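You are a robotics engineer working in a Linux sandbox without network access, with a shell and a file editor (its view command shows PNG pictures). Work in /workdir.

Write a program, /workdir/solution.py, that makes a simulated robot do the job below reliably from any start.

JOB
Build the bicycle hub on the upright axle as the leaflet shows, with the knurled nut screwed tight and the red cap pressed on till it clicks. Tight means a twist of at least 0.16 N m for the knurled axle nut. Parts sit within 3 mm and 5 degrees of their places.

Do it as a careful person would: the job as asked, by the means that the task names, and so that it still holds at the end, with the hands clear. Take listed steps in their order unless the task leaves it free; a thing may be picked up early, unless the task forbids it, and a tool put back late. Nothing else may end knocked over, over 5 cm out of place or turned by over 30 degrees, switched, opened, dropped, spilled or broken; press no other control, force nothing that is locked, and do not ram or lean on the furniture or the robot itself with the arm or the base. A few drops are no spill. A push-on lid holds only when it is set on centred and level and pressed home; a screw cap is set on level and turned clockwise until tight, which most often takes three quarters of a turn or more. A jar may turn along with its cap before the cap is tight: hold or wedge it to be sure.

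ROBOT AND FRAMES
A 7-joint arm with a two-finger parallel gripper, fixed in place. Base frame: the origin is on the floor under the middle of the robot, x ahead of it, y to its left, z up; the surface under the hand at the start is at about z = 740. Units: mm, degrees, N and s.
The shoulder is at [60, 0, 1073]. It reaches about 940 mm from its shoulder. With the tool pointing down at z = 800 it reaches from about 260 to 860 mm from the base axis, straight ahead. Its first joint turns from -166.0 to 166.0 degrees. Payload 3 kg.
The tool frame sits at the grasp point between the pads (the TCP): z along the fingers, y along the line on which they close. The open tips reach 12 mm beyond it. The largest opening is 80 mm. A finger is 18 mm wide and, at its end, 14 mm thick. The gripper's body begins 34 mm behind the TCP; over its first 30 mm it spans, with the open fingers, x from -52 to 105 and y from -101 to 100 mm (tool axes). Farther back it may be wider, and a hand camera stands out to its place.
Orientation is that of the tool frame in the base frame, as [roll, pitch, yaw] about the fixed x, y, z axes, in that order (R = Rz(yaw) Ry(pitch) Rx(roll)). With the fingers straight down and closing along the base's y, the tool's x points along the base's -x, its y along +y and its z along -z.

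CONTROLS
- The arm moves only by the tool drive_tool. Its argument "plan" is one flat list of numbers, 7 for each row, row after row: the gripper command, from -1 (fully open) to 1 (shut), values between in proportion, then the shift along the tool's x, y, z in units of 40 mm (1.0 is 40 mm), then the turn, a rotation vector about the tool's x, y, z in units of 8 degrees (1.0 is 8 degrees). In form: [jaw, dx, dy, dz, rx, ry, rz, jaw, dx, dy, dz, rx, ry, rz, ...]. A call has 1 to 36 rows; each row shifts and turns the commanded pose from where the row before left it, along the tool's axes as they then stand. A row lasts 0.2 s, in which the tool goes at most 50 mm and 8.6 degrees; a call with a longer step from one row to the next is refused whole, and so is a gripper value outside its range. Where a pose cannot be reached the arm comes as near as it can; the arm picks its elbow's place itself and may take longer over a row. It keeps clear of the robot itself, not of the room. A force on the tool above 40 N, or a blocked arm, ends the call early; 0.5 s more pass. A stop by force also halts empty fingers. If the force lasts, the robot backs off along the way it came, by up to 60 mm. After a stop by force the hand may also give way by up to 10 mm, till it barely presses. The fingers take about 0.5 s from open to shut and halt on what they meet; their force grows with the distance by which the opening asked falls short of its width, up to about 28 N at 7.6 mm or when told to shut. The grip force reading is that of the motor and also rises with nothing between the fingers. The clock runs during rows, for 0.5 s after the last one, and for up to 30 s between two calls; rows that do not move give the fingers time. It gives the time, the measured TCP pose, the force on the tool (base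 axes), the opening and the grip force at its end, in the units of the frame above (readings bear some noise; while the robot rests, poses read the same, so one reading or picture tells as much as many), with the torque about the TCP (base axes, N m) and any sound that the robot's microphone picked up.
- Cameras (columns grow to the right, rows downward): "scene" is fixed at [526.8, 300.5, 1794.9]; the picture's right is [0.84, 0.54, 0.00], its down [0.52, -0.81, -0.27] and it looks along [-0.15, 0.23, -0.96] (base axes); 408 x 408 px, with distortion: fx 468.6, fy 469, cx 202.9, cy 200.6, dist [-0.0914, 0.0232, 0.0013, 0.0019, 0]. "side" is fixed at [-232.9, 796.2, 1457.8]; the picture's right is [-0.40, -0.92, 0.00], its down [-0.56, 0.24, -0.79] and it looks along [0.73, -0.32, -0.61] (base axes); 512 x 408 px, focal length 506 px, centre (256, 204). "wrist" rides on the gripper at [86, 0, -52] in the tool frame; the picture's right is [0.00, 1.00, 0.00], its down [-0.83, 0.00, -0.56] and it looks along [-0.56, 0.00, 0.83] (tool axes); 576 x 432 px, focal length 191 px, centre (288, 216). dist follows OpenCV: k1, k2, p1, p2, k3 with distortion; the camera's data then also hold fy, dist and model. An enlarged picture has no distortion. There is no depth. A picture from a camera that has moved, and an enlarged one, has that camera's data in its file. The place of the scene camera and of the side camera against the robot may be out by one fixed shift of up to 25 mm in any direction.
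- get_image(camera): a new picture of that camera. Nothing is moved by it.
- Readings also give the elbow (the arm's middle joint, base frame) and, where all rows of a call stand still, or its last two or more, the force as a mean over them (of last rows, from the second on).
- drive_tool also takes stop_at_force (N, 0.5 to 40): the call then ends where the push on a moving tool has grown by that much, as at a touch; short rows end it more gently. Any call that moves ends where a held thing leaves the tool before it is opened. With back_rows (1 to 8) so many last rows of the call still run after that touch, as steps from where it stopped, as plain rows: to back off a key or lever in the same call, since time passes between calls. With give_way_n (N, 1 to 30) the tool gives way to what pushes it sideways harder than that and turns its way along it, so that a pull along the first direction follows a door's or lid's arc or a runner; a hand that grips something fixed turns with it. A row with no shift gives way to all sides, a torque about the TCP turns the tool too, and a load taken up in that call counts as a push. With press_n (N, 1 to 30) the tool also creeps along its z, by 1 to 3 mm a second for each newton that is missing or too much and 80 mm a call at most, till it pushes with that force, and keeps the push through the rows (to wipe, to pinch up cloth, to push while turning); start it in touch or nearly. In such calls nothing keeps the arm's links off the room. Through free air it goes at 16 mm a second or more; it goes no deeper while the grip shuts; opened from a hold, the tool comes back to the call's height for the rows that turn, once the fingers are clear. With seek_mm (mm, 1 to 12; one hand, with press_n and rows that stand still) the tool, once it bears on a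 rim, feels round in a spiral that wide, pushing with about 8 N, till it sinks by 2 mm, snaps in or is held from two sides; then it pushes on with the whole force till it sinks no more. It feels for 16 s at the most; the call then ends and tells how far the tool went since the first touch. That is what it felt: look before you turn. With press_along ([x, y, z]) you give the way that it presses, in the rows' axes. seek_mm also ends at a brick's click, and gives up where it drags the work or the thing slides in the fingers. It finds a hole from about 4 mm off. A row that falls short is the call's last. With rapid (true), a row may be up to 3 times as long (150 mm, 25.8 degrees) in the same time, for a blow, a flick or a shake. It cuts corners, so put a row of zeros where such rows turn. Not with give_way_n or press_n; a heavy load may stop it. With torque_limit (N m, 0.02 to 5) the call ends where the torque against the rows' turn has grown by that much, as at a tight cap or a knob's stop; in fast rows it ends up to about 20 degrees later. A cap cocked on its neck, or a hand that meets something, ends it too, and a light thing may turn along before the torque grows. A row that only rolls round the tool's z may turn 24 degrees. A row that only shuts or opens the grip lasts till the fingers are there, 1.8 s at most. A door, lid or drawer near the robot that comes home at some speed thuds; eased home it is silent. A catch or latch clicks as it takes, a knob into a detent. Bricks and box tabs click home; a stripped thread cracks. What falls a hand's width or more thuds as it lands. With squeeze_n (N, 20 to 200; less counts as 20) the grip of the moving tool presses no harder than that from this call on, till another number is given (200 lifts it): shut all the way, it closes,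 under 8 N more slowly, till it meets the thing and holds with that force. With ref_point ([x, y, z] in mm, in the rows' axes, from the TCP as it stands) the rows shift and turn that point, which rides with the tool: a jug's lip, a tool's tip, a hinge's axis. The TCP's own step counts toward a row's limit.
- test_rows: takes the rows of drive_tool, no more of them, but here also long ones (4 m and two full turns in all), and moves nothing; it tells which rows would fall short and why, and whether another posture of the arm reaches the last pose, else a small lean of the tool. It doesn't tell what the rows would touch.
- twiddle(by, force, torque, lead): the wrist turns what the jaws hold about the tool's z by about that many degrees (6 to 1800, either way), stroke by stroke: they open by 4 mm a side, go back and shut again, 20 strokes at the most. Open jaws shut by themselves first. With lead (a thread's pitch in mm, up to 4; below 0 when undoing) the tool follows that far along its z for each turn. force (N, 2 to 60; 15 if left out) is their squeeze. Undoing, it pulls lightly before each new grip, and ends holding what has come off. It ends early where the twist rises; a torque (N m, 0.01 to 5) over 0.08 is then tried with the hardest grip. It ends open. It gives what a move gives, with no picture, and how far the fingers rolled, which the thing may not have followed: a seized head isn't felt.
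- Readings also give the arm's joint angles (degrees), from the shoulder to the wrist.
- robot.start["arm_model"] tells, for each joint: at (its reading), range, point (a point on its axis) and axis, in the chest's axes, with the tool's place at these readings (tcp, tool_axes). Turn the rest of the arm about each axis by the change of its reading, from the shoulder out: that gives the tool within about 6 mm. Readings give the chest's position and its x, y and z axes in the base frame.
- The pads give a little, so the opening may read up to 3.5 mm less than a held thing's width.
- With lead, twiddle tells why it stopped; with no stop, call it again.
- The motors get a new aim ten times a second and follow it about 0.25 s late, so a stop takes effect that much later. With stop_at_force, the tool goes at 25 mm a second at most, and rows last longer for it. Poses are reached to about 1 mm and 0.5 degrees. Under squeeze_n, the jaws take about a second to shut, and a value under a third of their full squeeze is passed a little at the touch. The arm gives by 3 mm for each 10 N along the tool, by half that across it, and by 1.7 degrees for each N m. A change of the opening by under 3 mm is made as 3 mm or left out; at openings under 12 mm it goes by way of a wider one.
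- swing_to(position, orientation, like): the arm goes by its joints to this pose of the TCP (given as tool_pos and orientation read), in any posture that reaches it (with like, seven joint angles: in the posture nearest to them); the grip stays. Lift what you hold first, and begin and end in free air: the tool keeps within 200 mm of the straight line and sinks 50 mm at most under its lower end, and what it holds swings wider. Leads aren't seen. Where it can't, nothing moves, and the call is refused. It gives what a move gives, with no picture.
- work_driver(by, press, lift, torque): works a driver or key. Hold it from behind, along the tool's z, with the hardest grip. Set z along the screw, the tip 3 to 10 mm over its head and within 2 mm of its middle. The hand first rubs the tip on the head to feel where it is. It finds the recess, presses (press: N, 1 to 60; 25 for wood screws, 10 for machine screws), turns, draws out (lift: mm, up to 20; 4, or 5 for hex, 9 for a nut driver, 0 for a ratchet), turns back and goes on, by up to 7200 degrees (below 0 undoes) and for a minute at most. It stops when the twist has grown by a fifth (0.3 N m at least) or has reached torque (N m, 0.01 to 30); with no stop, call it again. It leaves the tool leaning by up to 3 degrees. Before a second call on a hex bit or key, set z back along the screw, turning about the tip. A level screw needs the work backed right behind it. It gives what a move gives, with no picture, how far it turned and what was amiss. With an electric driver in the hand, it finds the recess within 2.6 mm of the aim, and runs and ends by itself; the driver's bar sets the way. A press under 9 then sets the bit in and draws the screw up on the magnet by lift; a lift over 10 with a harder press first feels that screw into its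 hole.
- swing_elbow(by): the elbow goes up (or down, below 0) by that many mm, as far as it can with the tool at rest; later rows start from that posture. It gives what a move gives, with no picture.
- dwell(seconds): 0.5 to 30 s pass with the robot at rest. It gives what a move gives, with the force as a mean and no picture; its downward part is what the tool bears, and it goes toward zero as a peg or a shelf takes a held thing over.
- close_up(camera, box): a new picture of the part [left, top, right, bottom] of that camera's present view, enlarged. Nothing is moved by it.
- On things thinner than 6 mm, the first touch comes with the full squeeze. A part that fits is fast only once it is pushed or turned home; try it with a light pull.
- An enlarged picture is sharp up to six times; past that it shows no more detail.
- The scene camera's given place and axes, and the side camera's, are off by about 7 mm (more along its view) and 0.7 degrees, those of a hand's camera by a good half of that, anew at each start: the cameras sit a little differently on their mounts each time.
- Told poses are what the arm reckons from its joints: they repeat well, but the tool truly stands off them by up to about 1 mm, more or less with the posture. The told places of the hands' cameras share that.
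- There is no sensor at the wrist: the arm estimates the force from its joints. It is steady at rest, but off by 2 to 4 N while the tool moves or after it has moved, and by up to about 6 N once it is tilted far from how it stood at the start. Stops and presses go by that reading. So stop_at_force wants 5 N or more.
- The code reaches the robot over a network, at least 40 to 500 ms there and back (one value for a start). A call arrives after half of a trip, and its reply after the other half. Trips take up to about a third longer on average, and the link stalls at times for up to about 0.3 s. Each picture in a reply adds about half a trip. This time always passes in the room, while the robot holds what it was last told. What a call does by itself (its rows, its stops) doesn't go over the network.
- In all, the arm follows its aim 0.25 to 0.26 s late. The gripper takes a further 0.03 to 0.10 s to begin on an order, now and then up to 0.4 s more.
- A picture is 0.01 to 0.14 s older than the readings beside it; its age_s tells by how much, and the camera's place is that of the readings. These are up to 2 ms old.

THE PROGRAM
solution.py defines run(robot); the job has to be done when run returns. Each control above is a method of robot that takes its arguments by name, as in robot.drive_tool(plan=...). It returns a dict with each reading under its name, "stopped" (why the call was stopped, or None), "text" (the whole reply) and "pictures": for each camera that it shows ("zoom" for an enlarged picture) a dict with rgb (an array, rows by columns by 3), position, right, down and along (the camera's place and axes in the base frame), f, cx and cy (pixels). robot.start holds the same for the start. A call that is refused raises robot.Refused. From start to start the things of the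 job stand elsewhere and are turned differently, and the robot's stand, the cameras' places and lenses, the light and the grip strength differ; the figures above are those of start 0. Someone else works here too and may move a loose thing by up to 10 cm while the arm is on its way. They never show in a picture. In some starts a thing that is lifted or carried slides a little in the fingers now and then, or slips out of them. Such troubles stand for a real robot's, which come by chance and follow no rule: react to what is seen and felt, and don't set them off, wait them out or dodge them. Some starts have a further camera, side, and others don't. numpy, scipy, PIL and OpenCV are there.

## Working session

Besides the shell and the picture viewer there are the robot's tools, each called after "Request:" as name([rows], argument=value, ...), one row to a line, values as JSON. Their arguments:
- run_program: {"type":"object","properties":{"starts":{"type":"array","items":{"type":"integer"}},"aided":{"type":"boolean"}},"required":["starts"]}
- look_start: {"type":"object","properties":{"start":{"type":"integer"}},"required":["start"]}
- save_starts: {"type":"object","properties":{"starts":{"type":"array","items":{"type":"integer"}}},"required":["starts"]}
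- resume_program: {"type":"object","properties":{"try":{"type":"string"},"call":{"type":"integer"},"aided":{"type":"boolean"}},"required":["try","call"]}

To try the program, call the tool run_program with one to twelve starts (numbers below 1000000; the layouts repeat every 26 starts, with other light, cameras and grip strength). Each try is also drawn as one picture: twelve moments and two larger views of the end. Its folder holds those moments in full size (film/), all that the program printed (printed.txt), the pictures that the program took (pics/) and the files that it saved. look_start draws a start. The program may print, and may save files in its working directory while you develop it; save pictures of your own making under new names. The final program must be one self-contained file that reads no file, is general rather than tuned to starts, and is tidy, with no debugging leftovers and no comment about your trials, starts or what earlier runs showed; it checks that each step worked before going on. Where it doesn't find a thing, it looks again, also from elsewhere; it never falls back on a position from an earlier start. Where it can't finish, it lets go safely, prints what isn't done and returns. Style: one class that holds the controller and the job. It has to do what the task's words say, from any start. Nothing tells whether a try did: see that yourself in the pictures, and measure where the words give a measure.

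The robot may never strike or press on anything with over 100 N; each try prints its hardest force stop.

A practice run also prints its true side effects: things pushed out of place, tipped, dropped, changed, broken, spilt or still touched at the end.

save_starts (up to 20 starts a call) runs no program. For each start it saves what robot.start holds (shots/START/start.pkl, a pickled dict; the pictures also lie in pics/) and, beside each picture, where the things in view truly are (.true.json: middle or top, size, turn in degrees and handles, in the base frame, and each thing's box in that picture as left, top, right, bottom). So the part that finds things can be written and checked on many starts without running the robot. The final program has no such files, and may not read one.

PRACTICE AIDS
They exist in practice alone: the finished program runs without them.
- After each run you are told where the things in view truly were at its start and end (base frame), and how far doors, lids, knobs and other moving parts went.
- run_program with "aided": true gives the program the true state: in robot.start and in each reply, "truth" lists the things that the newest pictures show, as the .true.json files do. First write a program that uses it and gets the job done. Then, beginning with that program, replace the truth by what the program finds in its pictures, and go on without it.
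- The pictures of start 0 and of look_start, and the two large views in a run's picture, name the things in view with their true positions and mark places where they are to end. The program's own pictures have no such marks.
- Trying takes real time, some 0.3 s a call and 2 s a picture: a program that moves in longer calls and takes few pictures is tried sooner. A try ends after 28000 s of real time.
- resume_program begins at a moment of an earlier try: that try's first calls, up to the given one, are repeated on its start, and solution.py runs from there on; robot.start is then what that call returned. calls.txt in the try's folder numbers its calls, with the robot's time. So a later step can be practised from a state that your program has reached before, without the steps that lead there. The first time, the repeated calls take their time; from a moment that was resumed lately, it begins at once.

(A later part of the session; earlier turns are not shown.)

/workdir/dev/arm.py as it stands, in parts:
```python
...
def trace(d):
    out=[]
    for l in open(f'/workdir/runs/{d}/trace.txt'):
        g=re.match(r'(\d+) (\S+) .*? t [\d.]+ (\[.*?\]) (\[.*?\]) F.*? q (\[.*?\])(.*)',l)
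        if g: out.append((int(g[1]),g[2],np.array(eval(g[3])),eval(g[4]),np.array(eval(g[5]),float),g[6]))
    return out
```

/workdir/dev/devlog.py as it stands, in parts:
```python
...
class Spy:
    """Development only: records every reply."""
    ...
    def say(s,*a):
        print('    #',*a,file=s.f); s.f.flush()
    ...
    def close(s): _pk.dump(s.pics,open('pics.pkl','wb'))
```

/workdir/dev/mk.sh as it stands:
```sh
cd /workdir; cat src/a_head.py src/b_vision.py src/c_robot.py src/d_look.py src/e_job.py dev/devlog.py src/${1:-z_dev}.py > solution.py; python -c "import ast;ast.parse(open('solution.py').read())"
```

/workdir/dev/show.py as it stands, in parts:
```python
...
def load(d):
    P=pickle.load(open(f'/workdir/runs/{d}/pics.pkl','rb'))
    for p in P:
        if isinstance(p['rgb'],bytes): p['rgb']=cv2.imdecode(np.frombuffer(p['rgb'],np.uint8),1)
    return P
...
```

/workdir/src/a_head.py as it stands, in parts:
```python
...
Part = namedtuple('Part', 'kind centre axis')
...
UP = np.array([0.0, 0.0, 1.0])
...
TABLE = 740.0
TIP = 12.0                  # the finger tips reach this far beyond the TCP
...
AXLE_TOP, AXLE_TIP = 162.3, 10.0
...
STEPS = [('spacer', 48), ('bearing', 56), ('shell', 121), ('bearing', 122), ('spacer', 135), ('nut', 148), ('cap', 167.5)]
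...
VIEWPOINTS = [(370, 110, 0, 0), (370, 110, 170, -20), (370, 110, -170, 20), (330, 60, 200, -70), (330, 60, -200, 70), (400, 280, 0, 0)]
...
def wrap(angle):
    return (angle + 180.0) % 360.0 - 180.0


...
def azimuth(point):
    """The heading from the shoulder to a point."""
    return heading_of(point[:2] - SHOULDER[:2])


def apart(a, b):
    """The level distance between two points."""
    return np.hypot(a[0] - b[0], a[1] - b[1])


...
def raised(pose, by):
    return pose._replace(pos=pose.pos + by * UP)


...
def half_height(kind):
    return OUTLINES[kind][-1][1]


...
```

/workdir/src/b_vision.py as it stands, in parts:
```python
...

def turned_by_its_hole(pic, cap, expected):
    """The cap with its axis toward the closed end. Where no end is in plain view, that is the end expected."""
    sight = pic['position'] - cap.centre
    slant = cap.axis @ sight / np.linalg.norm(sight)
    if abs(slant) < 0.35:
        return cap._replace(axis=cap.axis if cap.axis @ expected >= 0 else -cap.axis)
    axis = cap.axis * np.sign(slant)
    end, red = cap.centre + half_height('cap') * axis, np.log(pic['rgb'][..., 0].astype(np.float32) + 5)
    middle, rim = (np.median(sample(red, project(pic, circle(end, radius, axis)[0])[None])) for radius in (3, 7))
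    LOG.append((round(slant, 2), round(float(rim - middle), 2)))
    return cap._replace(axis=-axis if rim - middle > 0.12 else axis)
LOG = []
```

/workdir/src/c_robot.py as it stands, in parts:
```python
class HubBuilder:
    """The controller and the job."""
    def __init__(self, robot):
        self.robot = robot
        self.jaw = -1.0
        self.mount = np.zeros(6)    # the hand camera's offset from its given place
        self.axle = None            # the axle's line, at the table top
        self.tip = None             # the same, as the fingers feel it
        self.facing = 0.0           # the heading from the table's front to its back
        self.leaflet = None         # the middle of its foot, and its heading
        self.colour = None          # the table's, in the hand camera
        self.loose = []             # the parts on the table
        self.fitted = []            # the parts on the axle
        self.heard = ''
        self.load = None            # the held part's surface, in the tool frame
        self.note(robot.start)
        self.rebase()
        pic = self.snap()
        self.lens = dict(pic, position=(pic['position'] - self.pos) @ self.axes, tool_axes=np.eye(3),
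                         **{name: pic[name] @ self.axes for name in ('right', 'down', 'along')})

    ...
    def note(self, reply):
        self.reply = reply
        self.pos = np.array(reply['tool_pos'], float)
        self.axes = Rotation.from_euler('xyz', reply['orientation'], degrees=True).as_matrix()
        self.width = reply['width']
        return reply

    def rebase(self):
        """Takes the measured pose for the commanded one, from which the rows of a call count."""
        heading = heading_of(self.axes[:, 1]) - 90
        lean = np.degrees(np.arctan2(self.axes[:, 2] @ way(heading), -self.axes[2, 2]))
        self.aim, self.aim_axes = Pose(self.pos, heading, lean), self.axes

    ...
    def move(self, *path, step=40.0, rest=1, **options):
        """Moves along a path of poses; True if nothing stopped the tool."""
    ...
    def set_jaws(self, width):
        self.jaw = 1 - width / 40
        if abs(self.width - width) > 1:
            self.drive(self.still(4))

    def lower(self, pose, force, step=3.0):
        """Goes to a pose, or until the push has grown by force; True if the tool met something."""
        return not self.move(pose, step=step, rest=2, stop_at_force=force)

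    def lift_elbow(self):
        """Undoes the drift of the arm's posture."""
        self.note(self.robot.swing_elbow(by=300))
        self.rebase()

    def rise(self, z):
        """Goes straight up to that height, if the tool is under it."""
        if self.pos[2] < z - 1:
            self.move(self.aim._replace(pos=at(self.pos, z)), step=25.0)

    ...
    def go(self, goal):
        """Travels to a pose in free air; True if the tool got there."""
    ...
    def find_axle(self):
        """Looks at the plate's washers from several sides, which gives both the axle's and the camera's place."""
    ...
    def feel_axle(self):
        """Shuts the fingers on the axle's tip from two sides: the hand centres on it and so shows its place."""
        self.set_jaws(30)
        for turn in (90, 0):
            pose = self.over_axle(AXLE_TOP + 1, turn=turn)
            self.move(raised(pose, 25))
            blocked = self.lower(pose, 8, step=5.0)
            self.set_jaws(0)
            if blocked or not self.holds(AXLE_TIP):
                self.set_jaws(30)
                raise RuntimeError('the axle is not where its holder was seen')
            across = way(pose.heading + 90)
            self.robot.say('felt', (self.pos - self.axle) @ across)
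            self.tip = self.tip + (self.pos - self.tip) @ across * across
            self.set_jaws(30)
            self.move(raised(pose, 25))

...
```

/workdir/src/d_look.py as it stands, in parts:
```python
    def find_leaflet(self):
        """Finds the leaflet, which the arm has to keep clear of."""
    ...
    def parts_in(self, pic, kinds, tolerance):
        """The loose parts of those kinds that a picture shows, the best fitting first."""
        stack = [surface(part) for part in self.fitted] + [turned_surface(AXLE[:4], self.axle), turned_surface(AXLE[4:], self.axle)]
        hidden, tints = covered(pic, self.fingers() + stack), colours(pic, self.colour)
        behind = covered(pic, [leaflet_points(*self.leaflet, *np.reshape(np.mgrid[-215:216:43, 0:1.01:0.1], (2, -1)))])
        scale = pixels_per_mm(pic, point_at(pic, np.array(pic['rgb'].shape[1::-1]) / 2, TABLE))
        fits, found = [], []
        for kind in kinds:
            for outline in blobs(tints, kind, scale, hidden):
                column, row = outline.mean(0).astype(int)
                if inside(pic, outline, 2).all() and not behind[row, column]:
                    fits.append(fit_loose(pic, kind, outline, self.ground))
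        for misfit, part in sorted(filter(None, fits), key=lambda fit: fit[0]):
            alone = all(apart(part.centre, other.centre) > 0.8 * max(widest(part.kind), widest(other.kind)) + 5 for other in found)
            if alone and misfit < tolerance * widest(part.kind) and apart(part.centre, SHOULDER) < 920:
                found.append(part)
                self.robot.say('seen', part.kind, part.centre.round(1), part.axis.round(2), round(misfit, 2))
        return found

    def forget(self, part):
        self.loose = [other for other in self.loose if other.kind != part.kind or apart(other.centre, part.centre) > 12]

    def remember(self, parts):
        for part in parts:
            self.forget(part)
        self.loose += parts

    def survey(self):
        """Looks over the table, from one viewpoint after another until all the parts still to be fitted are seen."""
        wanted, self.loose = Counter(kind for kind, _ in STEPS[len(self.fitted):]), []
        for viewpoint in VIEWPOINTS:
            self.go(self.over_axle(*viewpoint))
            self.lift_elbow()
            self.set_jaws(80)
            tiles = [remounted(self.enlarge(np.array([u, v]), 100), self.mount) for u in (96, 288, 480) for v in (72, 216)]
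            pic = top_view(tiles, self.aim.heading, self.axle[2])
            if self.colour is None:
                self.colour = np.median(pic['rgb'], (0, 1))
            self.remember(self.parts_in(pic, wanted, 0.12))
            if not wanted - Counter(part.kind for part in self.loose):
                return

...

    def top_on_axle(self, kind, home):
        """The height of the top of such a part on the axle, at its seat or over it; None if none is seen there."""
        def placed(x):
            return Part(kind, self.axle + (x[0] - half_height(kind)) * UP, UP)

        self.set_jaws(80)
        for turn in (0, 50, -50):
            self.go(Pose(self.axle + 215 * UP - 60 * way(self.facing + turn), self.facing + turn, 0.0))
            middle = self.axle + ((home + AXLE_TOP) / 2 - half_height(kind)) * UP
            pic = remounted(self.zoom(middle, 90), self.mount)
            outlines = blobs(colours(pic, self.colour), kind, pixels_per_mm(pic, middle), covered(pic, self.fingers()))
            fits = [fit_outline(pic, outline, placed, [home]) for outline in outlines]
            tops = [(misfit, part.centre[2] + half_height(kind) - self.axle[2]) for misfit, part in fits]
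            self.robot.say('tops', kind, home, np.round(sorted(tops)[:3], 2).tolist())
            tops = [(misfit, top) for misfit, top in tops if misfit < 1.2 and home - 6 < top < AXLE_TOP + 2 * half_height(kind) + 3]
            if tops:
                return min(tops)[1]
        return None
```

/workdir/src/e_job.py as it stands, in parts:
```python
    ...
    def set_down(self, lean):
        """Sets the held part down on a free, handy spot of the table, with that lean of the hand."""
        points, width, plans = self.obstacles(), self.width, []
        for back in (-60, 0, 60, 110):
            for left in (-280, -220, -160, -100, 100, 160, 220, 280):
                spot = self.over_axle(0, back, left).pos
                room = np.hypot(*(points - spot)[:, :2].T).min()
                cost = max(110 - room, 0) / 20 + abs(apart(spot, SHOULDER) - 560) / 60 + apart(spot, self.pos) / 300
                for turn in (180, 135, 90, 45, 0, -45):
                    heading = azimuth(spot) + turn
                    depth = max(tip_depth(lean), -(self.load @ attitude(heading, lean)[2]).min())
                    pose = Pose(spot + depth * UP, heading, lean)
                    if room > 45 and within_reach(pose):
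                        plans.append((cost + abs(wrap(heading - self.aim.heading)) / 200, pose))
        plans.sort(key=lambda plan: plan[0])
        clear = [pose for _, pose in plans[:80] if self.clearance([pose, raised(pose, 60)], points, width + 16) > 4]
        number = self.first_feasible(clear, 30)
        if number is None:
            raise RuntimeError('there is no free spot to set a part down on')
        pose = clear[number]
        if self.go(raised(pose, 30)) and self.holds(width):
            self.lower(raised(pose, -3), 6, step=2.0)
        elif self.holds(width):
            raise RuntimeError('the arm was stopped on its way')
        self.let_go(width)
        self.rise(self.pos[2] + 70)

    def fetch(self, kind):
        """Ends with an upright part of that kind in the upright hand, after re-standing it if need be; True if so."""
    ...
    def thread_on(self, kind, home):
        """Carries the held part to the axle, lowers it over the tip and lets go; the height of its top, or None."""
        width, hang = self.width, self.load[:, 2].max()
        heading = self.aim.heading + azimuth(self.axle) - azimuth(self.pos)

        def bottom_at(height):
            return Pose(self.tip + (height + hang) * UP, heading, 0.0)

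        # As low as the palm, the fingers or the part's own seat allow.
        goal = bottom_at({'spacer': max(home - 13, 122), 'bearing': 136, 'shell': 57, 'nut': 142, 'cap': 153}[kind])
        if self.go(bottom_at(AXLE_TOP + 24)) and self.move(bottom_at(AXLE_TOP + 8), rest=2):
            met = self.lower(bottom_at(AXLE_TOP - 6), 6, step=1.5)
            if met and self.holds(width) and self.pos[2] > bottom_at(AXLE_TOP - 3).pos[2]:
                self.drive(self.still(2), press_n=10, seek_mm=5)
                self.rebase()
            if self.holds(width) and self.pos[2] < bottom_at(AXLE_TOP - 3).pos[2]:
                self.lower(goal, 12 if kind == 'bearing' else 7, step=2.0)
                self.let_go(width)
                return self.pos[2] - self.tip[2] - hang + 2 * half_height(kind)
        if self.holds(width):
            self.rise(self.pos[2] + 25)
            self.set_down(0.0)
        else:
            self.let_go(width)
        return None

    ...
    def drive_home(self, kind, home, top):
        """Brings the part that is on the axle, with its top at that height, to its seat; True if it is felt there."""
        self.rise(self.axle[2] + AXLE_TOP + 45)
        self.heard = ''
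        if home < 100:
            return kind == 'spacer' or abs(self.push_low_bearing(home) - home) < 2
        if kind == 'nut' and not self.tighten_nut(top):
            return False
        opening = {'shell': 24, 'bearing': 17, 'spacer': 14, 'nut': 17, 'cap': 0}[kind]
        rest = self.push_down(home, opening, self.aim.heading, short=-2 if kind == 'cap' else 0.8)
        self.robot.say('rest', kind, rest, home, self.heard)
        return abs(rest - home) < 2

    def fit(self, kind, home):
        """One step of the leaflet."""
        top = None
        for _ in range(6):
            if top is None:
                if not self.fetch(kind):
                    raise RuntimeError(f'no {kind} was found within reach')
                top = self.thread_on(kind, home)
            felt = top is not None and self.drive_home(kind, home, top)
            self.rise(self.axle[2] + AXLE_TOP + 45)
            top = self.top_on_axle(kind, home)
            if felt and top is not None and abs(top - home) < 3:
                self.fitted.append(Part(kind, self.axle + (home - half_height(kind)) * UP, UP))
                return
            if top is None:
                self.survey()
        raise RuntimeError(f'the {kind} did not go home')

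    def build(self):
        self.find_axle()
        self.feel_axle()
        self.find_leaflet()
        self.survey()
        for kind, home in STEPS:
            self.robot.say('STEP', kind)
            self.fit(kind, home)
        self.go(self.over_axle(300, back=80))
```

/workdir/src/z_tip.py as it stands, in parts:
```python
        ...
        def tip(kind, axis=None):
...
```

Request:
run_program(starts=[14,15], aided=true)

```text
start 14: the program ran to its end; ended at 627 s after 367 calls; force stops 0; side effects: none; picture: runs/018_start14/film.png
truly, at the start (base frame, mm): axle spacer middle [397.0, 652.0, 746.0], turned 70.0 degrees; sealed bearing middle [614.0, 556.0, 744.0], turned 63.0 degrees; hub shell middle [529.0, 650.0, 776.0], turned 43.0 degrees; sealed bearing middle [537.0, 341.0, 744.0], turned -163.0 degrees; axle spacer middle [688.0, 481.0, 746.0], turned 45.0 degrees; knurled axle nut middle [577.0, 595.0, 746.0], turned 154.0 degrees; axle end cap middle [430.0, 455.0, 747.0], turned 85.0 degrees
truly, at the end (base frame, mm): axle spacer middle [250.0, 616.0, 746.0], turned 28.0 degrees; sealed bearing middle [614.0, 556.0, 744.0], turned 63.0 degrees; hub shell middle [644.0, 219.0, 776.0], turned -62.0 degrees; sealed bearing middle [537.0, 341.0, 744.0], turned -163.0 degrees; axle spacer middle [638.0, 380.0, 746.0], turned 41.0 degrees; knurled axle nut middle [369.0, 651.0, 746.0], turned 132.0 degrees; axle end cap middle [332.0, 530.0, 747.0], turned 143.0 degrees
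no tip nut
cap True
shell True
nut True
spacer True

start 15: the program ran to its end; ended at 752 s after 455 calls; force stops 0; side effects: none; picture: runs/018_start15/film.png
truly, at the start (base frame, mm): axle spacer middle [539.0, -463.0, 746.0], turned -65.0 degrees; sealed bearing middle [375.0, -588.0, 744.0], turned 39.0 degrees; hub shell middle [526.0, -363.0, 776.0], turned 154.0 degrees; sealed bearing middle [327.0, -668.0, 744.0], turned 69.0 degrees; axle spacer middle [355.0, -368.0, 746.0], turned 173.0 degrees; knurled axle nut middle [284.0, -558.0, 746.0], turned 131.0 degrees; axle end cap middle [351.0, -537.0, 747.0], turned 165.0 degrees
truly, at the end (base frame, mm): axle spacer middle [665.0, -297.0, 746.0], turned -47.0 degrees; sealed bearing middle [375.0, -588.0, 744.0], turned 39.0 degrees; hub shell middle [537.0, -340.0, 776.0], turned -171.0 degrees; sealed bearing middle [327.0, -668.0, 744.0], turned 69.0 degrees; axle spacer middle [578.0, -210.0, 746.0], turned -47.0 degrees; knurled axle nut middle [268.0, -525.0, 746.0], turned -136.0 degrees; axle end cap middle [148.0, -573.0, 747.0], turned -134.0 degrees
cap True
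shell True
nut True
spacer True
```

```bash
cd /workdir && for r in 018_start14 018_start15; do echo $r; grep "# TIP\|# FETCH\|# grip\|# hole\|leant\|out of reach\|truth.*tilt \(0\|90\|180\)$\|left the tool" runs/$r/trace.txt | sed 's/^ *//; s/truth //; s/axle //; s/\.0//g' | awk '{k=$1 $2 $NF; if (k!=p || $1=="#") print; p=k}' | cut -c1-110 | tr '\n' '|' | cut -c1-5000; echo; done; grep swing\\\|lift_elbow runs/018_start15/trace.txt | head -4 | cut -c1-250
```

```text
018_start14
17 lift_elbow<survey 0 [300] t 31.3 [445.4, 416.8, 1110.4] [180, 0, -135] F [0, -1, 0] w 79.9 q [19, 2, 28, 11|# hole [(np.float64(0.72), 01)] [0. 0. 1.]|# TIP cap (22, -48)|end cap [430, 455, 748] yaw 85 tilt 0|end cap [325, 531, 749] yaw -27 tilt 90|40 lift_elbow<survey<tip 0 [300] t 70.8 [445.6, 416.4, 1109.5] [-180, 0, -135] F [0, -1, 0] w 34 q [19, 2, 29,|# hole [(np.float64(-0.7), 0.73)] [0.46 0.89 0.  ]|# TIP cap (22, -48)|end cap [325, 531, 750] yaw -28 tilt 90|end cap [333, 528, 747] yaw -114 tilt 180|65 lift_elbow<survey<tip 0 [300] t 112.4 [445.1, 416.6, 1110.2] [-180, 0, -135] F [-1, -1, 0] w 34 q [18, 2, 3|# TIP spacer (22, -48)|spacer [397, 652, 747] yaw 70 tilt 0|spacer [244, 617, 750] yaw -60 tilt 90|89 lift_elbow<survey<tip 0 [300] t 155.4 [445.1, 417.1, 1110.7] [180, 0, -135] F [-1, 0, -1] w 33.7 q [24, 2, |# TIP shell (30, -55)|hub shell [631, 180, 766] yaw -24 tilt 90|113 lift_elbow<survey<tip 0 [300] t 199.1 [445.9, 416.9, 1110.4] [180, 0, -135] F [-1, 0, 1] w 51.8 q [8, 3, 3|# hole [(np.float64(0.84), 0.92)] [-0. -0. -1.]|# hole [(np.float64(0.84), 0.86)] [-0. -0. -1.]|# hole [(np.float64(0.72), 0.77)] [-0. -0. -1.]|# hole [(np.float64(0.99), 11)] [-0. -0. -1.]|# FETCH cap|# grip cap [332. 527. 748.] [-0. -0. -1.] 0 22 -48|# hole [(np.float64(0.72), 0.72)] [-0. -0. -1.]|end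 cap [369, 653, 750] yaw 64 tilt 90|149 lift_elbow<survey<fetch 0 [300] t 271.6 [443.7, 417.4, 1110] [-180, 0, -135] F [0, 0, 0] w 34 q [8, 2, 40,|# grip cap [370. 653. 750.] [ 0.9  -0.43  0.  ] 90 22 -48|# hole [(np.float64(0.7), -0)] [ 0.9  -0.43  0.  ]|end cap [335, 530, 747] yaw 142 tilt 0|173 lift_elbow<survey<fetch 0 [300] t 315.3 [444.7, 417.5, 1109.4] [180, 0, -135] F [-1, 0, 0] w 34 q [7, 2, 4|# grip cap [335. 531. 748.] [0. 0. 1.] 0 0 None|# hole [(np.float64(0.85), 01)] [0. 0. 1.]|end cap [336, 530, 748] yaw 143 tilt 0|197 lift_elbow<survey 0 [300] t 352.2 [444.1, 416.9, 1110.3] [-180, 0, -135] F [-1, 0, 1] w 34 q [7, 2, 41, 11|# FETCH shell|# grip shell [630. 179. 766.] [-0.42 -0.91 -0.  ] 49 30 -55|hub shell [651, 99, 767] yaw -17 tilt 90|211 lift_elbow<survey<fetch 0 [300] t 371.7 [444.8, 416.2, 1110.8] [-180, 0, -135] F [1, 0, 1] w 70 q [8, 2, 3|# grip shell [650.  98. 766.] [-0.31 -0.95  0.  ] 65 30 -55|hub shell [650, 99, 767] yaw -18 tilt 90|hub shell [644, 221, 776] yaw -61 tilt 180|235 lift_elbow<survey<fetch 0 [300] t 415 [445.5, 417.3, 1110.4] [180, 0, -135] F [-1, -1, 0] w 68.3 q [13, 2,|# grip shell [642. 220. 776.] [0. 0. 1.] 0 0 None|hub shell [644, 219, 806] yaw -61 tilt 180|259 lift_elbow<survey 0 [300] t 450.7 [445.3, 417.6, 1109.7] [-180, 0, -135] F [1, -1, 2] w 51.5 q [12, 2, 35,|# FETCH nut|# grip nut [577. 595. 746.] [0. 0. 1.] 82 -8 -8|knurled nut [368, 651, 775] yaw 133 tilt 0|283 lift_elbow<survey<fetch 0 [300] t 494.3 [445.8, 417.2, 1109.7] [180, 0, -135] F [-1, 0, 0] w 42.6 q [15, 2|# grip nut [368. 653. 746.] [0. 0. 1.] 0 0 None|knurled nut [369, 651, 777] yaw 133 tilt 0|307 lift_elbow<survey 0 [300] t 531.9 [445, 417.8, 1110.1] [-180, 0, -135] F [-1, -1, -1] w 42.9 q [14, 2, 33,|# FETCH spacer|# grip spacer [245. 618. 749.] [0.84 0.55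 0.  ] 140 22 -48|spacer [244, 616, 750] yaw -34 tilt 90|spacer [250, 616, 746] yaw 28 tilt 0|332 lift_elbow<survey<fetch 0 [300] t 580.3 [443.9, 416.8, 1110.2] [180, 0, -135] F [-1, -1, 0] w 33.7 q [18, |# grip spacer [686. 480. 749.] [-0.94 -0.35 -0.  ] -17 22 -48|# grip spacer [688. 481. 747.] [0. 0. 1.] 0 0 None|spacer [638, 380, 746] yaw 41 tilt 0|360 lift_elbow<survey 0 [300] t 622.5 [444.4, 417.7, 1109.4] [-180, 0, -135] F [-1, 0, 0] w 34 q [15, 2, 33, 1|

018_start15
17 lift_elbow<survey 0 [300] t 29.3 [345.2, -374.4, 1108.9] [180, 0, 135] F [1, 1, 0] w 80 q [-18, -18, -32, 1|# hole [(np.float64(0.73), 0)] [0. 0. 1.]|# TIP cap (22, -48)|end cap [351, -537, 748] yaw 165 tilt 0|end cap [144, -575, 750] yaw 145 tilt 90|40 lift_elbow<survey<tip 0 [300] t 70.4 [346.3, -374.1, 1107.9] [-180, 0, 135] F [0, 1, -1] w 34.2 q [-32, -16|# hole [(np.float64(-0.69), 0.54)] [0.57 0.82 0.  ]|# TIP cap (22, -48)|end cap [144, -575, 749] yaw 145 tilt 90|end cap [147, -574, 747] yaw 137 tilt 180|65 lift_elbow<survey<tip 0 [300] t 112.9 [345, -374.4, 1108.8] [-180, 0, 135] F [0, 1, 2] w 34 q [-37, -15, -1|# TIP spacer (22, -48)|spacer [355, -368, 747] yaw 173 tilt 0|spacer [577, -210, 750] yaw -112 tilt 90|90 lift_elbow<survey<tip 0 [300] t 155.7 [345.2, -374.5, 1109] [-180, 0, 135] F [0, 0, 1] w 34.2 q [-29, -16, |# TIP nut (22, -48)|knurled nut [283, -558, 746] yaw 131 tilt 0|knurled nut [260, -523, 754] yaw -159 tilt 90|114 lift_elbow<survey<tip 0 [300] t 195.3 [345.3, -375.2, 1110] [-180, 0, 135] F [1, -1, 0] w 43.2 q [-28, -16|# TIP shell (30, -55)|hub shell [497, -345, 767] yaw -81 tilt 90|138 lift_elbow<survey<tip 0 [300] t 235.8 [345.4, -374.4, 1109.9] [-180, 0, 135] F [0, 1, 0] w 52 q [-34, -16,|# hole [(np.float64(0.85), 1.15)] [-0. -0. -1.]|# hole [(np.float64(0.85), 0.68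)] [-0. -0. -1.]|# hole [(np.float64(0.73), 0.61)] [-0. -0. -1.]|# hole [(np.float64(0.99), 0.75)] [-0. -0. -1.]|# FETCH cap|# grip cap [ 146. -574.  747.] [-0. -0. -1.] 15 22 -48|# hole [(np.float64(0.73), 0.94)] [-0. -0. -1.]|end cap [147, -574, 748] yaw 137 tilt 180|end cap [156, -574, 749] yaw 9 tilt 90|174 lift_elbow<survey<fetch 0 [300] t 300.7 [345, -375, 1109.3] [180, 0, 135] F [0, 2, -2] w 34 q [-35, -15, -|# grip cap [ 155. -576.  749.] [ 0.13 -0.99  0.  ] 178 22 -48|# hole [(np.float64(0.69), 0.58)] [-0.15  0.99 -0.  ]|# grip cap [ 155. -576.  749.] [-0.15  0.99 -0.  ] -1 0 0|# hole [(np.float64(0.51), 0)] [-0.14  0.99  0.  ]|end cap [148, -574, 779] yaw 10 tilt 90|202 lift_elbow<survey<fetch 0 [300] t 350 [344.7, -375.2, 1109.7] [180, 0, 135] F [1, 0, 0] w 34 q [-18, -18, |# grip cap [ 145. -575.  749.] [ 0.12 -0.99  0.  ] -2 -45 24|# hole [] [ 0.16 -0.99 -0.  ]|end cap [148, -575, 747] yaw 103 tilt 180|227 lift_elbow<survey<fetch 0 [300] t 390.4 [345.7, -375.3, 1108.9] [-180, 0, 135] F [3, -2, -2] w 34 q [-18, |# grip cap [ 146. -576.  747.] [0. 0. 1.] 0 0 None|# hole [(np.float64(0.85), 1.13)] [-0. -0. -1.]|# grip cap [ 147. -575.  747.] [-0. -0. -1.] -45 22 -48|# hole [(np.float64(0.73), 1.19)] [-0. -0. -1.]|end cap [148, -575, 748] yaw 103 tilt 180|end cap [153, -576, 749] yaw 145 tilt 90|255 lift_elbow<survey<fetch 0 [300] t 435.8 [344.4, -374.1, 1108.9] [180, 0, 135] F [0, 1, 0] w 34.2 q [-21, -|# grip cap [ 152. -576.  749.] [0.59 0.81 0.  ] -45 22 -48|# hole [(np.float64(0.68), 01)] [0.58 0.81 0.  ]|end cap [153, -576, 750] yaw 145 tilt 90|end cap [148, -573, 747] yaw -135 tilt 0|279 lift_elbow<survey<fetch 0 [300] t 475.9 [345.4, -375.1, 1109.5] [180, 0, 135] F [0, 0, -1] w 34 q [-22, -1|# grip cap [ 147. -573.  747.] [0. 0. 1.] -45 0 None|# hole [(np.float64(0.86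), 0)] [0. 0. 1.]|end cap [148, -573, 748] yaw -135 tilt 0|303 lift_elbow<survey 0 [300] t 513 [345.5, -374.5, 1109.2] [-180, 0, 135] F [2, 3, -2] w 34.2 q [-21, -17, -2|# FETCH shell|# grip shell [ 495. -340.  765.] [ 0.99  0.17 -0.  ] 46 -45 45|hub shell [496, -339, 766] yaw -40 tilt 90|hub shell [539, -339, 807] yaw -171 tilt 0|327 lift_elbow<survey<fetch 0 [300] t 553.8 [345.3, -375, 1109.5] [-180, 0, 135] F [2, 0, -1] w 67.6 q [-19, -|# grip shell [ 537. -340.  775.] [0. 0. 1.] 0 0 None|hub shell [537, -340, 776] yaw -171 tilt 0|351 lift_elbow<survey 0 [300] t 587.1 [345.4, -375.2, 1109.9] [-180, 0, 135] F [1, 0, -1] w 52 q [-19, -17, -3|# FETCH nut|# grip nut [ 244. -529.  753.] [ 0.38 -0.92  0.  ] -177 22 -48|knurled nut [245, -529, 754] yaw -158 tilt 90|knurled nut [267, -521, 746] yaw -136 tilt 0|376 lift_elbow<survey<fetch 0 [300] t 635.3 [344.8, -374.1, 1109.2] [-180, 0, 135] F [1, 1, -1] w 43 q [-164, |# grip nut [ 266. -521.  745.] [0. 0. 1.] 0 0 None|knurled nut [269, -524, 775] yaw -136 tilt 0|400 lift_elbow<survey 0 [300] t 670.9 [345.3, -374.5, 1109.1] [180, 0, 135] F [2, 1, -2] w 43 q [-163, 34, 120|# FETCH spacer|# grip spacer [ 576. -210.  748.] [-0.92  0.39 -0.  ] -1 22 -48|spacer [578, -209, 750] yaw -112 tilt 90|spacer [578, -210, 746] yaw -47 tilt 180|424 lift_elbow<survey<fetch 0 [300] t 711 [345.8, -376, 1108.7] [180, 0, 135] F [2, 0, -3] w 33.8 q [-162, 34,|# grip spacer [ 538. -463.  746.] [0. 0. 1.] 0 0 None|spacer [540, -462, 747] yaw -65 tilt 0|spacer [665, -297, 776] yaw -47 tilt 0|448 lift_elbow<survey 0 [300] t 748.7 [345.1, -376, 1108.4] [180, 0, 135] F [0, -1, 0] w 34.2 q [-162, 33, 119|

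17 lift_elbow<survey 0 [300] t 29.3 [345.2, -374.4, 1108.9] [180, 0, 135] F [1, 1, 0] w 80.0 q [-18, -18, -32, 129, -10, 66, 0]  ['out of reach, approached as far as the arm can: row 1']
40 lift_elbow<survey<tip 0 [300] t 70.4 [346.3, -374.1, 1107.9] [-180, 0, 135] F [0, 1, -1] w 34.2 q [-32, -16, -19, 129, -6, 66, -3]  ['out of reach, approached as far as the arm can: row 1']
65 lift_elbow<survey<tip 0 [300] t 112.9 [345.0, -374.4, 1108.8] [-180, 0, 135] F [0, 1, 2] w 34.0 q [-37, -15, -14, 129, -4, 66, -4]  ['out of reach, approached as far as the arm can: row 1']
90 lift_elbow<survey<tip 0 [300] t 155.7 [345.2, -374.5, 1109.0] [-180, 0, 135] F [0, 0, 1] w 34.2 q [-29, -16, -22, 129, -7, 66, -2]  ['out of reach, approached as far as the arm can: row 1']
```

```bash
cd /workdir && grep -A17 "FETCH shell" runs/018_start14/trace.txt | cut -c1-210; grep -B9 -A6 "496.0, -339.0" runs/018_start15/trace.txt | cut -c1-190 | head -20
```

```text
    # FETCH shell
205 can_follow<first_feasible<plan_grip test_rows every row is in reach
    # grip shell [630. 179. 766.] [-0.42 -0.91 -0.  ] 49 30 -55
206 set_jaws<fetch 4  t 360.0 [444.1, 416.9, 1110.3] [-180, 0, -135] F [-1, 0, 1] w 70.0 q [7, 2, 41, 110, -2, 68, 4]  
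207 go<fetch 19  t 364.6 [620.3, 158.1, 853.9] [180, 30, -115] F [0, 2, 0] w 70.0 q [-39, 36, 50, 132, 0, 9, -63]  
      truth hub shell [651.0, 99.0, 767.0] yaw -17.0 tilt 90
208 snap<inspect<fetch get_image 
    # seen cap [334.8 526.2 749.6] [ 0.42 -0.91  0.  ] 0.63
    # seen bearing [340.6 511.  753.6] [ 0.84 -0.54  0.  ] 0.7
209 zoom<inspect<fetch close_up 
210 go<survey<fetch 19  t 370.6 [444.8, 416.2, 1110.8] [-180, 0, -135] F [1, 0, 1] w 70.0 q [8, 2, 39, 111, -2, 68, 4]  
211 lift_elbow<survey<fetch 0 [300] t 371.7 [444.8, 416.2, 1110.8] [-180, 0, -135] F [1, 0, 1] w 70.0 q [8, 2, 39, 111, -2, 68, 4]  ['out of reach, approached as far as the arm can: row 1']
212 set_jaws<survey<fetch 4  t 373.4 [444.8, 416.2, 1110.8] [-180, 0, -135] F [1, 0, 1] w 79.9 q [8, 2, 39, 111, -2, 68, 4]  
213 survey<fetch close_up 
214 survey<fetch close_up 
215 survey<fetch close_up 
216 survey<fetch close_up 
217 survey<fetch close_up 
    # seen nut [ 243.3 -529.6  752.8] [ 0.36 -0.93  0.  ] 0.59
    # seen shell [ 494.5 -339.5  765.3] [0.99 0.14 0.  ] 1.13
315 zoom<inspect<fetch close_up 
    # seen shell [ 494.5 -339.7  765.3] [0.99 0.17 0.  ] 0.25
316 can_follow<corrected<fetch test_rows every row is in reach
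317 take<fetch 2  t 527.7 [519.9, -335.1, 848.4] [180, -45, -170] F [-2, 0, 0] w 69.6 q [-5, 46, -27, 92, -9, 82, -37]  
318 lower<take<fetch 16 [8] t 531.8 [518.8, -335.7, 780.0] [180, -45, -170] F [0, 1, -1] w 69.6 q [-7, 53, -25, 90, -7, 77, -36]  
319 lower<take<fetch 9 [8] t 534.3 [519.3, -335.3, 768.5] [180, -45, -170] F [-1, -1, -2] w 69.6 q [-8, 54, -25, 89, -7, 76, -35]  
320 set_jaws<take<fetch 4  t 536.0 [519.3, -335.2, 768.5] [180, -45, -170] F [-1, -1, -2] w 51.6 q [-8, 54, -24, 89, -7, 76, -35]  
      truth hub shell [496.0, -339.0, 766.0] yaw -40.0 tilt 90
321 can_follow<first_feasible<set_down test_rows every row is in reach
322 go<set_down<fetch 19  t 540.9 [535.4, -339.2, 831.0] [-180, 45, -170] F [3, -2, -2] w 51.6 q [-46, 26, 7, 125, 97, 30, -138]  
      truth hub shell [539.0, -339.0, 807.0] yaw -171.0 tilt 0
323 lower<set_down<fetch 19 [6] t 545.2 [535.3, -339.5, 800.4] [-180, 45, -170] F [3, 0, 1] w 51.6 q [-46, 31, 7, 123, 100, 30, -143] stopped in row 18: the force on the tool changed by as m
      truth hub shell [538.0, -339.0, 776.0] yaw -171.0 tilt 0
324 set_jaws<let_go<set_down 4  t 546.9 [535.3, -339.5, 800.4] [-180, 45, -170] F [3, 0, 1] w 67.6 q [-46, 31, 7, 123, 100, 30, -143]  
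```

```bash
cd /workdir && grep -h -i "snap\b" runs/015_start5/trace.txt | grep -v "snap<" | head -2 | cut -c150-400; python - <<'E'
s=open('src/b_vision.py').read()
s=s.replace("    LOG.append((round(slant, 2), round(float(rim - middle), 2)))\n","").replace("LOG = []\n","").replace("rim - middle > 0.12","rim - middle > 0.25")
s=s.replace('''def turned_by_its_hole(pic, cap, expected):
    """The cap with its axis toward the closed end. Where no end is in plain view, that is the end expected."""''','''def turned_by_its_hole(pic, cap, known):
    """The cap with its axis toward the closed end. Where neither end is in plain view, it is as known before."""''')
s=s.replace("""        return cap._replace(axis=cap.axis if cap.axis @ expected >= 0 else -cap.axis)
""","""        flipped = any(other.kind == 'cap' and other.axis @ cap.axis < 0 for other in known)
        return cap._replace(axis=-cap.axis if flipped else cap.axis)
""")
open('src/b_vision.py','w').write(s)

s=open('src/d_look.py').read()
s=s.replace("""                found.append(part)
                self.robot.say('seen', part.kind, part.centre.round(1), part.axis.round(2), round(misfit, 2))
""","""                found.append(turned_by_its_hole(pic, part, self.loose) if part.kind == 'cap' else part)
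                self.robot.say('seen', part.kind, part.centre.round(1), found[-1].axis.round(2), round(misfit, 2))
""")
a=s.index("        self.forget(part)\n        for seen in"); b=s.index("    def top_on_axle")
s=s[:a]+'''        seen = [other for other in self.parts_in(pic, [part.kind], 0.1) if apart(other.centre, part.centre) < 12][:1]
        self.forget(part)
        self.remember(seen)
        return seen[0] if seen else None

'''+s[b:]
s=s.replace("""            self.go(self.over_axle(*viewpoint))
            self.lift_elbow()
""","""            if self.go(self.over_axle(*viewpoint)) and viewpoint is VIEWPOINTS[0]:
                self.straighten()
""")
open('src/d_look.py','w').write(s)

s=open('src/c_robot.py').read()
a=s.index("    def lift_elbow"); b=s.index("    def rise(")
s=s[:a]+'''    def straighten(self):
        """Undoes the drift of the arm's posture; the hand has to be upright and high over the table."""
        if abs(self.reply['joint angles'][2]) > 30:
            toward = azimuth(self.pos)
            like = [toward, -10, 0, 120, 0, 65, wrap(toward - self.aim.heading)]
            try:
                self.note(self.robot.swing_to(position=self.pos.tolist(), orientation=self.reply['orientation'], like=like))
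            except self.robot.Refused:
                return
            self.rebase()

'''+s[b:]
s=s.replace('''        """Shuts the fingers on the axle's tip from two sides: the hand centres on it and so shows its place."""''','''        """Shuts the fingers on the axle's tip from two sides, which centres the hand on it, and touches its top."""''')
s=s.replace("""            self.move(raised(pose, 25))

    def over_axle""","""            self.move(raised(pose, 25))
        self.set_jaws(0)
        if not self.lower(pose._replace(pos=self.tip + (AXLE_TOP + TIP - 8) * UP), 6, step=1.5):
            raise RuntimeError('the top of the axle was not felt')
        self.tip[2] = self.pos[2] - TIP - AXLE_TOP
        self.robot.say('top', self.tip[2], self.axle[2])
        self.rise(self.pos[2] + 30)

    def over_axle""")
open('src/c_robot.py','w').write(s)

s=open('src/e_job.py').read()
s=s.replace("max(110 - room, 0) / 20","max(150 - room, 0) / 20")
s=s.replace("""        self.heard = ''
        if home < 100""","""        if home < 100""").replace("""        width, hang = self.width, self.load[:, 2].max()
""","""        width, hang, self.heard = self.width, self.load[:, 2].max(), ''
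""")
s=s.replace("""        return abs(rest - home) < 2

""","""        if kind == 'cap':
            return abs(rest - home) < (1.5 if 'snap' in self.heard else 0.5)
        return abs(rest - home) < 1.8

""")
a=s.index("    def fit(self")
s=s[:a]+'''    def fit(self, kind, home):
        """One step of the leaflet."""
        top = None
        for _ in range(8):
            if top is None:
                self.survey()
                if not self.fetch(kind):
                    raise RuntimeError(f'no {kind} was found within reach')
                top = self.thread_on(kind, home)
            felt = top is not None and self.drive_home(kind, home, top)
            self.rise(self.axle[2] + AXLE_TOP + 45)
            top = self.top_on_axle(kind, home)
            if felt and top is not None and abs(top - home) < 3:
                self.fitted.append(Part(kind, self.axle + (home - half_height(kind)) * UP, UP))
                return
        raise RuntimeError(f'the {kind} did not go home')

    def withdraw(self):
        """Sets down what the hand still holds, opens it and lifts it clear."""
        try:
            if self.load is not None:
                self.rise(self.pos[2] + 30)
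                self.set_down(self.aim.lean)
            if self.leaflet and not self.go(self.over_axle(300, back=100)):
                self.rise(TABLE + 300)
        except (RuntimeError, self.robot.Refused) as trouble:
            print(f'The hand could not be cleared: {trouble}.')

    def build(self):
        try:
            self.find_axle()
            self.feel_axle()
            self.find_leaflet()
            for kind, home in STEPS:
                self.robot.say('STEP', kind)
                self.fit(kind, home)
            print('The hub is built.')
        except (RuntimeError, self.robot.Refused) as trouble:
            missing = ', '.join(kind for kind, _ in STEPS[len(self.fitted):])
            print(f'Stopped: {trouble}. Not fitted: {missing}.')
        self.withdraw()
'''
open('src/e_job.py','w').write(s)
E
cat > src/z_dev.py <<'E'


def run(robot):
    spy = Spy(robot); spy.owner = b = HubBuilder.__new__(HubBuilder)
    try:
        b.__init__(spy); b.build()
    finally: spy.close()
E
sh dev/mk.sh
```

```text
nap']
```

Request:
run_program(starts=[0,4,13,16], aided=true)

```text
start 0: the program ran to its end; ended at 253 s after 159 calls; force stops 0; side effects: none; picture: runs/019_start0/film.png
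truly, at the start (base frame, mm): axle spacer middle [353.0, 704.0, 746.0], turned 56.0 degrees; sealed bearing middle [581.0, 537.0, 744.0], turned 19.0 degrees; hub shell middle [240.0, 681.0, 776.0], turned 52.0 degrees; sealed bearing middle [782.0, 487.0, 744.0], turned 139.0 degrees; axle spacer middle [499.0, 387.0, 746.0], turned -140.0 degrees; knurled axle nut middle [357.0, 578.0, 746.0], turned -21.0 degrees; axle end cap middle [566.0, 315.0, 747.0], turned -123.0 degrees
truly, at the end (base frame, mm): axle spacer middle [353.0, 704.0, 746.0], turned 56.0 degrees; sealed bearing middle [452.0, 495.0, 792.0], turned 23.0 degrees; hub shell middle [453.0, 495.0, 825.0], turned 26.0 degrees; sealed bearing middle [782.0, 487.0, 744.0], turned 139.0 degrees; axle spacer middle [452.0, 495.0, 781.0], turned -130.0 degrees; knurled axle nut middle [357.0, 578.0, 746.0], turned -21.0 degrees; axle end cap middle [566.0, 315.0, 747.0], turned -123.0 degrees; leaflet middle [617.0, 748.0, 873.0], turned -56.0 degrees
Stopped: no bearing was found within reach. Not fitted: bearing, spacer, nut, cap.

start 4: the program ran to its end; ended at 833 s after 347 calls; force stops 0; side effects: none; picture: runs/019_start4/film.png
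truly, at the start (base frame, mm): axle spacer middle [554.0, 383.0, 746.0], turned 87.0 degrees; sealed bearing middle [491.0, 526.0, 744.0], turned 125.0 degrees; hub shell middle [695.0, 383.0, 776.0], turned 9.0 degrees; sealed bearing middle [855.0, 216.0, 744.0], turned 53.0 degrees; axle spacer middle [603.0, 201.0, 746.0], turned -166.0 degrees; knurled axle nut middle [778.0, 187.0, 746.0], turned -104.0 degrees; axle end cap middle [765.0, 359.0, 747.0], turned -55.0 degrees
truly, at the end (base frame, mm): axle spacer middle [665.0, 283.0, 869.0], turned 75.0 degrees; sealed bearing middle [665.0, 283.0, 792.0], turned 100.0 degrees; hub shell middle [665.0, 283.0, 825.0], turned 4.0 degrees; sealed bearing middle [665.0, 283.0, 858.0], turned 19.0 degrees; axle spacer middle [665.0, 283.0, 781.0], turned -162.0 degrees; knurled axle nut middle [665.0, 283.0, 882.0], turned -95.0 degrees; axle end cap middle [665.0, 283.0, 900.0], turned -57.0 degrees; leaflet middle [795.0, 539.0, 873.0], turned -44.0 degrees
The hub is built.

start 13: the program ran to its end; ended at 699 s after 325 calls; force stops 0; side effects: none; picture: runs/019_start13/film.png
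truly, at the start (base frame, mm): axle spacer middle [571.0, 181.0, 746.0], turned 48.0 degrees; sealed bearing middle [714.0, 286.0, 744.0], turned 123.0 degrees; hub shell middle [382.0, 223.0, 776.0], turned -14.0 degrees; sealed bearing middle [728.0, -101.0, 744.0], turned -121.0 degrees; axle spacer middle [466.0, 72.0, 746.0], turned 106.0 degrees; knurled axle nut middle [524.0, -76.0, 746.0], turned -148.0 degrees; axle end cap middle [612.0, -159.0, 747.0], turned -153.0 degrees
truly, at the end (base frame, mm): axle spacer middle [570.0, 80.0, 781.0], turned 39.0 degrees; sealed bearing middle [570.0, 80.0, 858.0], turned 107.0 degrees; hub shell middle [570.0, 81.0, 825.0], turned -44.0 degrees; sealed bearing middle [570.0, 80.0, 792.0], turned -105.0 degrees; axle spacer middle [570.0, 80.0, 869.0], turned 104.0 degrees; knurled axle nut middle [570.0, 80.0, 882.0], turned -151.0 degrees; axle end cap middle [570.0, 80.0, 900.0], turned -128.0 degrees
The hub is built.

start 16: the program ran to its end; ended at 508 s after 281 calls; force stops 0; side effects: none; picture: runs/019_start16/film.png
truly, at the start (base frame, mm): axle spacer middle [672.0, 147.0, 746.0], turned 31.0 degrees; sealed bearing middle [595.0, -22.0, 744.0], turned -124.0 degrees; hub shell middle [656.0, -164.0, 776.0], turned 142.0 degrees; sealed bearing middle [779.0, -241.0, 744.0], turned -42.0 degrees; axle spacer middle [657.0, -246.0, 746.0], turned 96.0 degrees; knurled axle nut middle [846.0, -64.0, 746.0], turned 69.0 degrees; axle end cap middle [795.0, -78.0, 747.0], turned 112.0 degrees
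truly, at the end (base frame, mm): axle spacer middle [720.0, -20.0, 781.0], turned 52.0 degrees; sealed bearing middle [720.0, -21.0, 792.0], turned -136.0 degrees; hub shell middle [720.0, -21.0, 825.0], turned 156.0 degrees; sealed bearing middle [720.0, -20.0, 858.0], turned -30.0 degrees; axle spacer middle [720.0, -20.0, 869.0], turned 118.0 degrees; knurled axle nut middle [867.0, -48.0, 746.0], turned 71.0 degrees; axle end cap middle [795.0, -78.0, 747.0], turned 112.0 degrees; leaflet middle [990.0, -19.0, 873.0], turned -92.0 degrees
Stopped: no nut was found within reach. Not fitted: nut, cap.
```

```bash
cd /workdir && cat > dev/sum.sh <<'E'
#!/bin/sh
for r in "$@"; do echo "== $r"; grep "# STEP\|# grip\|# rest\|# tops\|# top \|# felt\|leant\|out of reach\|left the tool\|seek\|thud\|swing\|straighten\|blocked\|\[10, 5\]" /workdir/runs/$r/trace.txt | sed 's/^ *# //; s/\(\.[0-9]\)[0-9]*/\1/g; s/ t [0-9.]* .* q \[[^]]*\]//; s/\. / /g; s/\.\]/]/g; s/\[0 0 1\]//' | cut -c1-150 | tr '\n' '|' | sed 's/STEP/\n /g'; echo; done
E
sh dev/sum.sh 019_start0 019_start4 019_start13 019_start16
```

```text
== 019_start0
felt 0.0|felt 0.2|top 739.9 739.9|
  spacer|grip spacer [498 388 746]  45 0 None|52 set_jaws<let_go<thread_on 4   ['heard: thud']|tops spacer 48 [[1.2, 44.6], [3.3, 46.2], [10.5, -4.0]]|tops spacer 48 [[0.3, 47.2], [1.6, 43.6], [4.5, -23.0]]|
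  bearing|grip bearing [580 538 744]  0 0 None|tops bearing 56 [[0.2, 54.8], [0.2, 54.8], [10.4, 172.9]]|
  shell|grip shell [239 680 776]  0 0 None|rest shell 121.2 121 |tops shell 121 [[0.2, 120.3], [0.2, 120.2], [32.1, 170.1]]|
  bearing|
== 019_start4
felt -0.8|felt -0.1|top 739.5 739.6|
  spacer|grip spacer [602 201 746]  0 0 None|tops spacer 48 [[1.1, 44.8], [3.0, 45.7], [9.2, -11.5]]|tops spacer 48 [[1.0, 44.9], [3.0, 46.1], [7.1, -22.8]]|tops spacer 48 [[1.1, 44.7], [3.0, 45.9], [8.9, -12.5]]|tops spacer 48 [[1.1, 44.7], [3.3, 45.9], [9.8, -9.3]]|tops spacer 48 [[1.0, 44.7], [3.3, 46.8], [9.9, -9.4]]|tops spacer 48 [[1.1, 44.6], [3.0, 46.1], [9.3, -11.7]]|tops spacer 48 [[1.2, 44.1], [3.5, 46.6], [9.4, -9.7]]|tops spacer 48 [[0.4, 47.3], [1.6, 43.6], [4.3, -20.6]]|
  bearing|grip bearing [853 216 744]  15 15 15|grip bearing [490 526 744]  0 0 None|tops bearing 56 [[0.4, 55.7], [0.5, 55.7], [8.0, 127.4]]|
  shell|grip shell [693 382 776]  0 0 None|rest shell 121.6 121 |tops shell 121 [[0.2, 121.0], [0.2, 121.0], [31.2, 168.7]]|
  bearing|grip bearing [919 193 744]  172 -36 -36|grip bearing [921 194 744]  -180 -36 -36|194 straighten<survey<fetch 0 [[585.9, 206.0, 1109.6], [-179.8, -0.1, -134.8], [np.float64(21.3), -10, 0, 120, 0, 65, np.float64(-23.6)]]  |grip bearing [389 403 744]  0 0 None|rest bearing 122.7 122 |tops bearing 122 [[0.2, 122.6], [0.2, 122.6], [7.4, 170.5]]|
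  spacer|grip spacer [552 383 746]  0 0 None|252 thread_on 2 [10, 5] stopped in row 2: it sank and bears again, or is held from two sides ['the tool went since the first touch: [-0.9, -1.1, -37.8|rest spacer 135.6 135 |tops spacer 135 [[0.4, 134.9], [0.7, 133.8], [1.0, 132.2]]|
  nut|grip nut [776 187 746]  0 0 None|285 thread_on 2 [10, 5]  ['the tool went since the first touch: [0.0, -0.1, 0.0]']|rest nut 148.1 148 |tops nut 148 [[0.1, 147.2], [0.2, 147.3], [10.4, 170.5]]|
  cap|grip cap [765 359 747]  38 0 None|328 thread_on 2 [10, 5] stopped in row 2: it sank and bears again, or is held from two sides ['the tool went since the first touch: [-0.2, -0.5, 0.1]'|rest cap 167.5 167.5 snap|tops cap 167.5 [[0.8, 168.0], [0.8, 168.0], [20.8, 219.5]]|
== 019_start13
felt -0.0|felt -0.3|top 740.0 740.7|
  spacer|grip spacer [571 181 747]  -90 0 None|52 set_jaws<let_go<thread_on 4   ['heard: thud']|tops spacer 48 [[0.5, 46.4], [1.7, 43.9], [7.4, -14.2]]|
  bearing|grip bearing [ 727 -101  745]  0 0 None|tops bearing 56 [[0.2, 57.0], [0.2, 56.8]]|
  shell|grip shell [382 224 777]  0 0 None|rest shell 121.7 121 |tops shell 121 [[0.4, 121.2], [0.4, 121.3], [54.4, 186.8]]|
  bearing|grip bearing [714 286 745]  0 0 None|rest bearing 122.7 122 |tops bearing 122 [[0.1, 122.8], [0.1, 122.9], [31.8, 197.8]]|
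  spacer|grip spacer [466  73 747]  0 0 None|rest spacer 135.7 135 |tops spacer 135 [[0.3, 135.8], [0.4, 135.8], [0.5, 135.8]]|
  nut|grip nut [524 -75 747]  0 0 None|236 go<thread_on 12  stopped in row 8: the held thing left the tool ['heard: thud']|tops nut 148 [[32.1, 191.6], [32.5, 188.6]]|tops nut 148 []|tops nut 148 [[36.1, 187.3], [41.2, 96.6], [41.2, 99.3]]|grip nut [524 -49 747]  22 0 None|rest nut 148.0 148 |tops nut 148 [[0.1, 147.5], [0.1, 147.4], [32.1, 191.7]]|
  cap|grip cap [ 612 -159  748]  0 0 None|rest cap 167.5 167.5 snap|tops cap 167.5 [[0.2, 167.5], [0.2, 167.6], [29.7, 191.0]]|
== 019_start16
felt -0.0|felt -0.0|top 740.0 739.7|
  spacer|grip spacer [686  31 759] [-1    0.0  0  ] -8 22 -48|grip spacer [671 147 746]  0 0 None|56 set_jaws<let_go<thread_on 4   ['heard: thud']|tops spacer 48 [[0.5, 45.2], [1.8, 44.8], [8.7, -10.4]]|
  bearing|grip bearing [595 -21 744]  0 0 None|tops bearing 56 [[0.3, 57.0], [0.3, 57.1], [28.0, 95.0]]|
  shell|grip shell [ 655 -162  776]  0 0 None|rest shell 121.7 121 |tops shell 121 [[0.3, 120.6], [0.3, 120.7], [47.8, 190.0]]|
  bearing|grip bearing [ 779 -241  744]  0 0 None|rest bearing 122.7 122 |tops bearing 122 [[0.1, 122.7], [0.2, 122.6], [22.2, 94.1]]|
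  spacer|grip spacer [ 657 -245  746]  0 0 None|rest spacer 135.7 135 |tops spacer 135 [[0.3, 135.5], [0.4, 135.5], [0.8, 134.4]]|
  nut|grip nut [845 -63 746]  15 0 None|230 go<thread_on 11  stopped in row 4: the held thing left the tool |tops nut 148 [[13.4, 131.8], [13.4, 131.3], [31.0, 178.2]]|tops nut 148 [[44.2, 76.4], [44.2, 82.6]]|tops nut 148 [[25.0, 119.1], [25.1, 130.8], [28.4, 178.1]]|grip nut [848 -57 746]  15 0 None|257 go<thread_on 11  stopped in row 4: the held thing left the tool |tops nut 148 [[10.2, 140.7], [10.3, 141.2], [31.5, 176.5]]|tops nut 148 [[45.7, 94.9], [45.7, 92.5]]|tops nut 148 [[28.3, 173.7], [28.3, 178.2], [29.8, 182.2]]|
```

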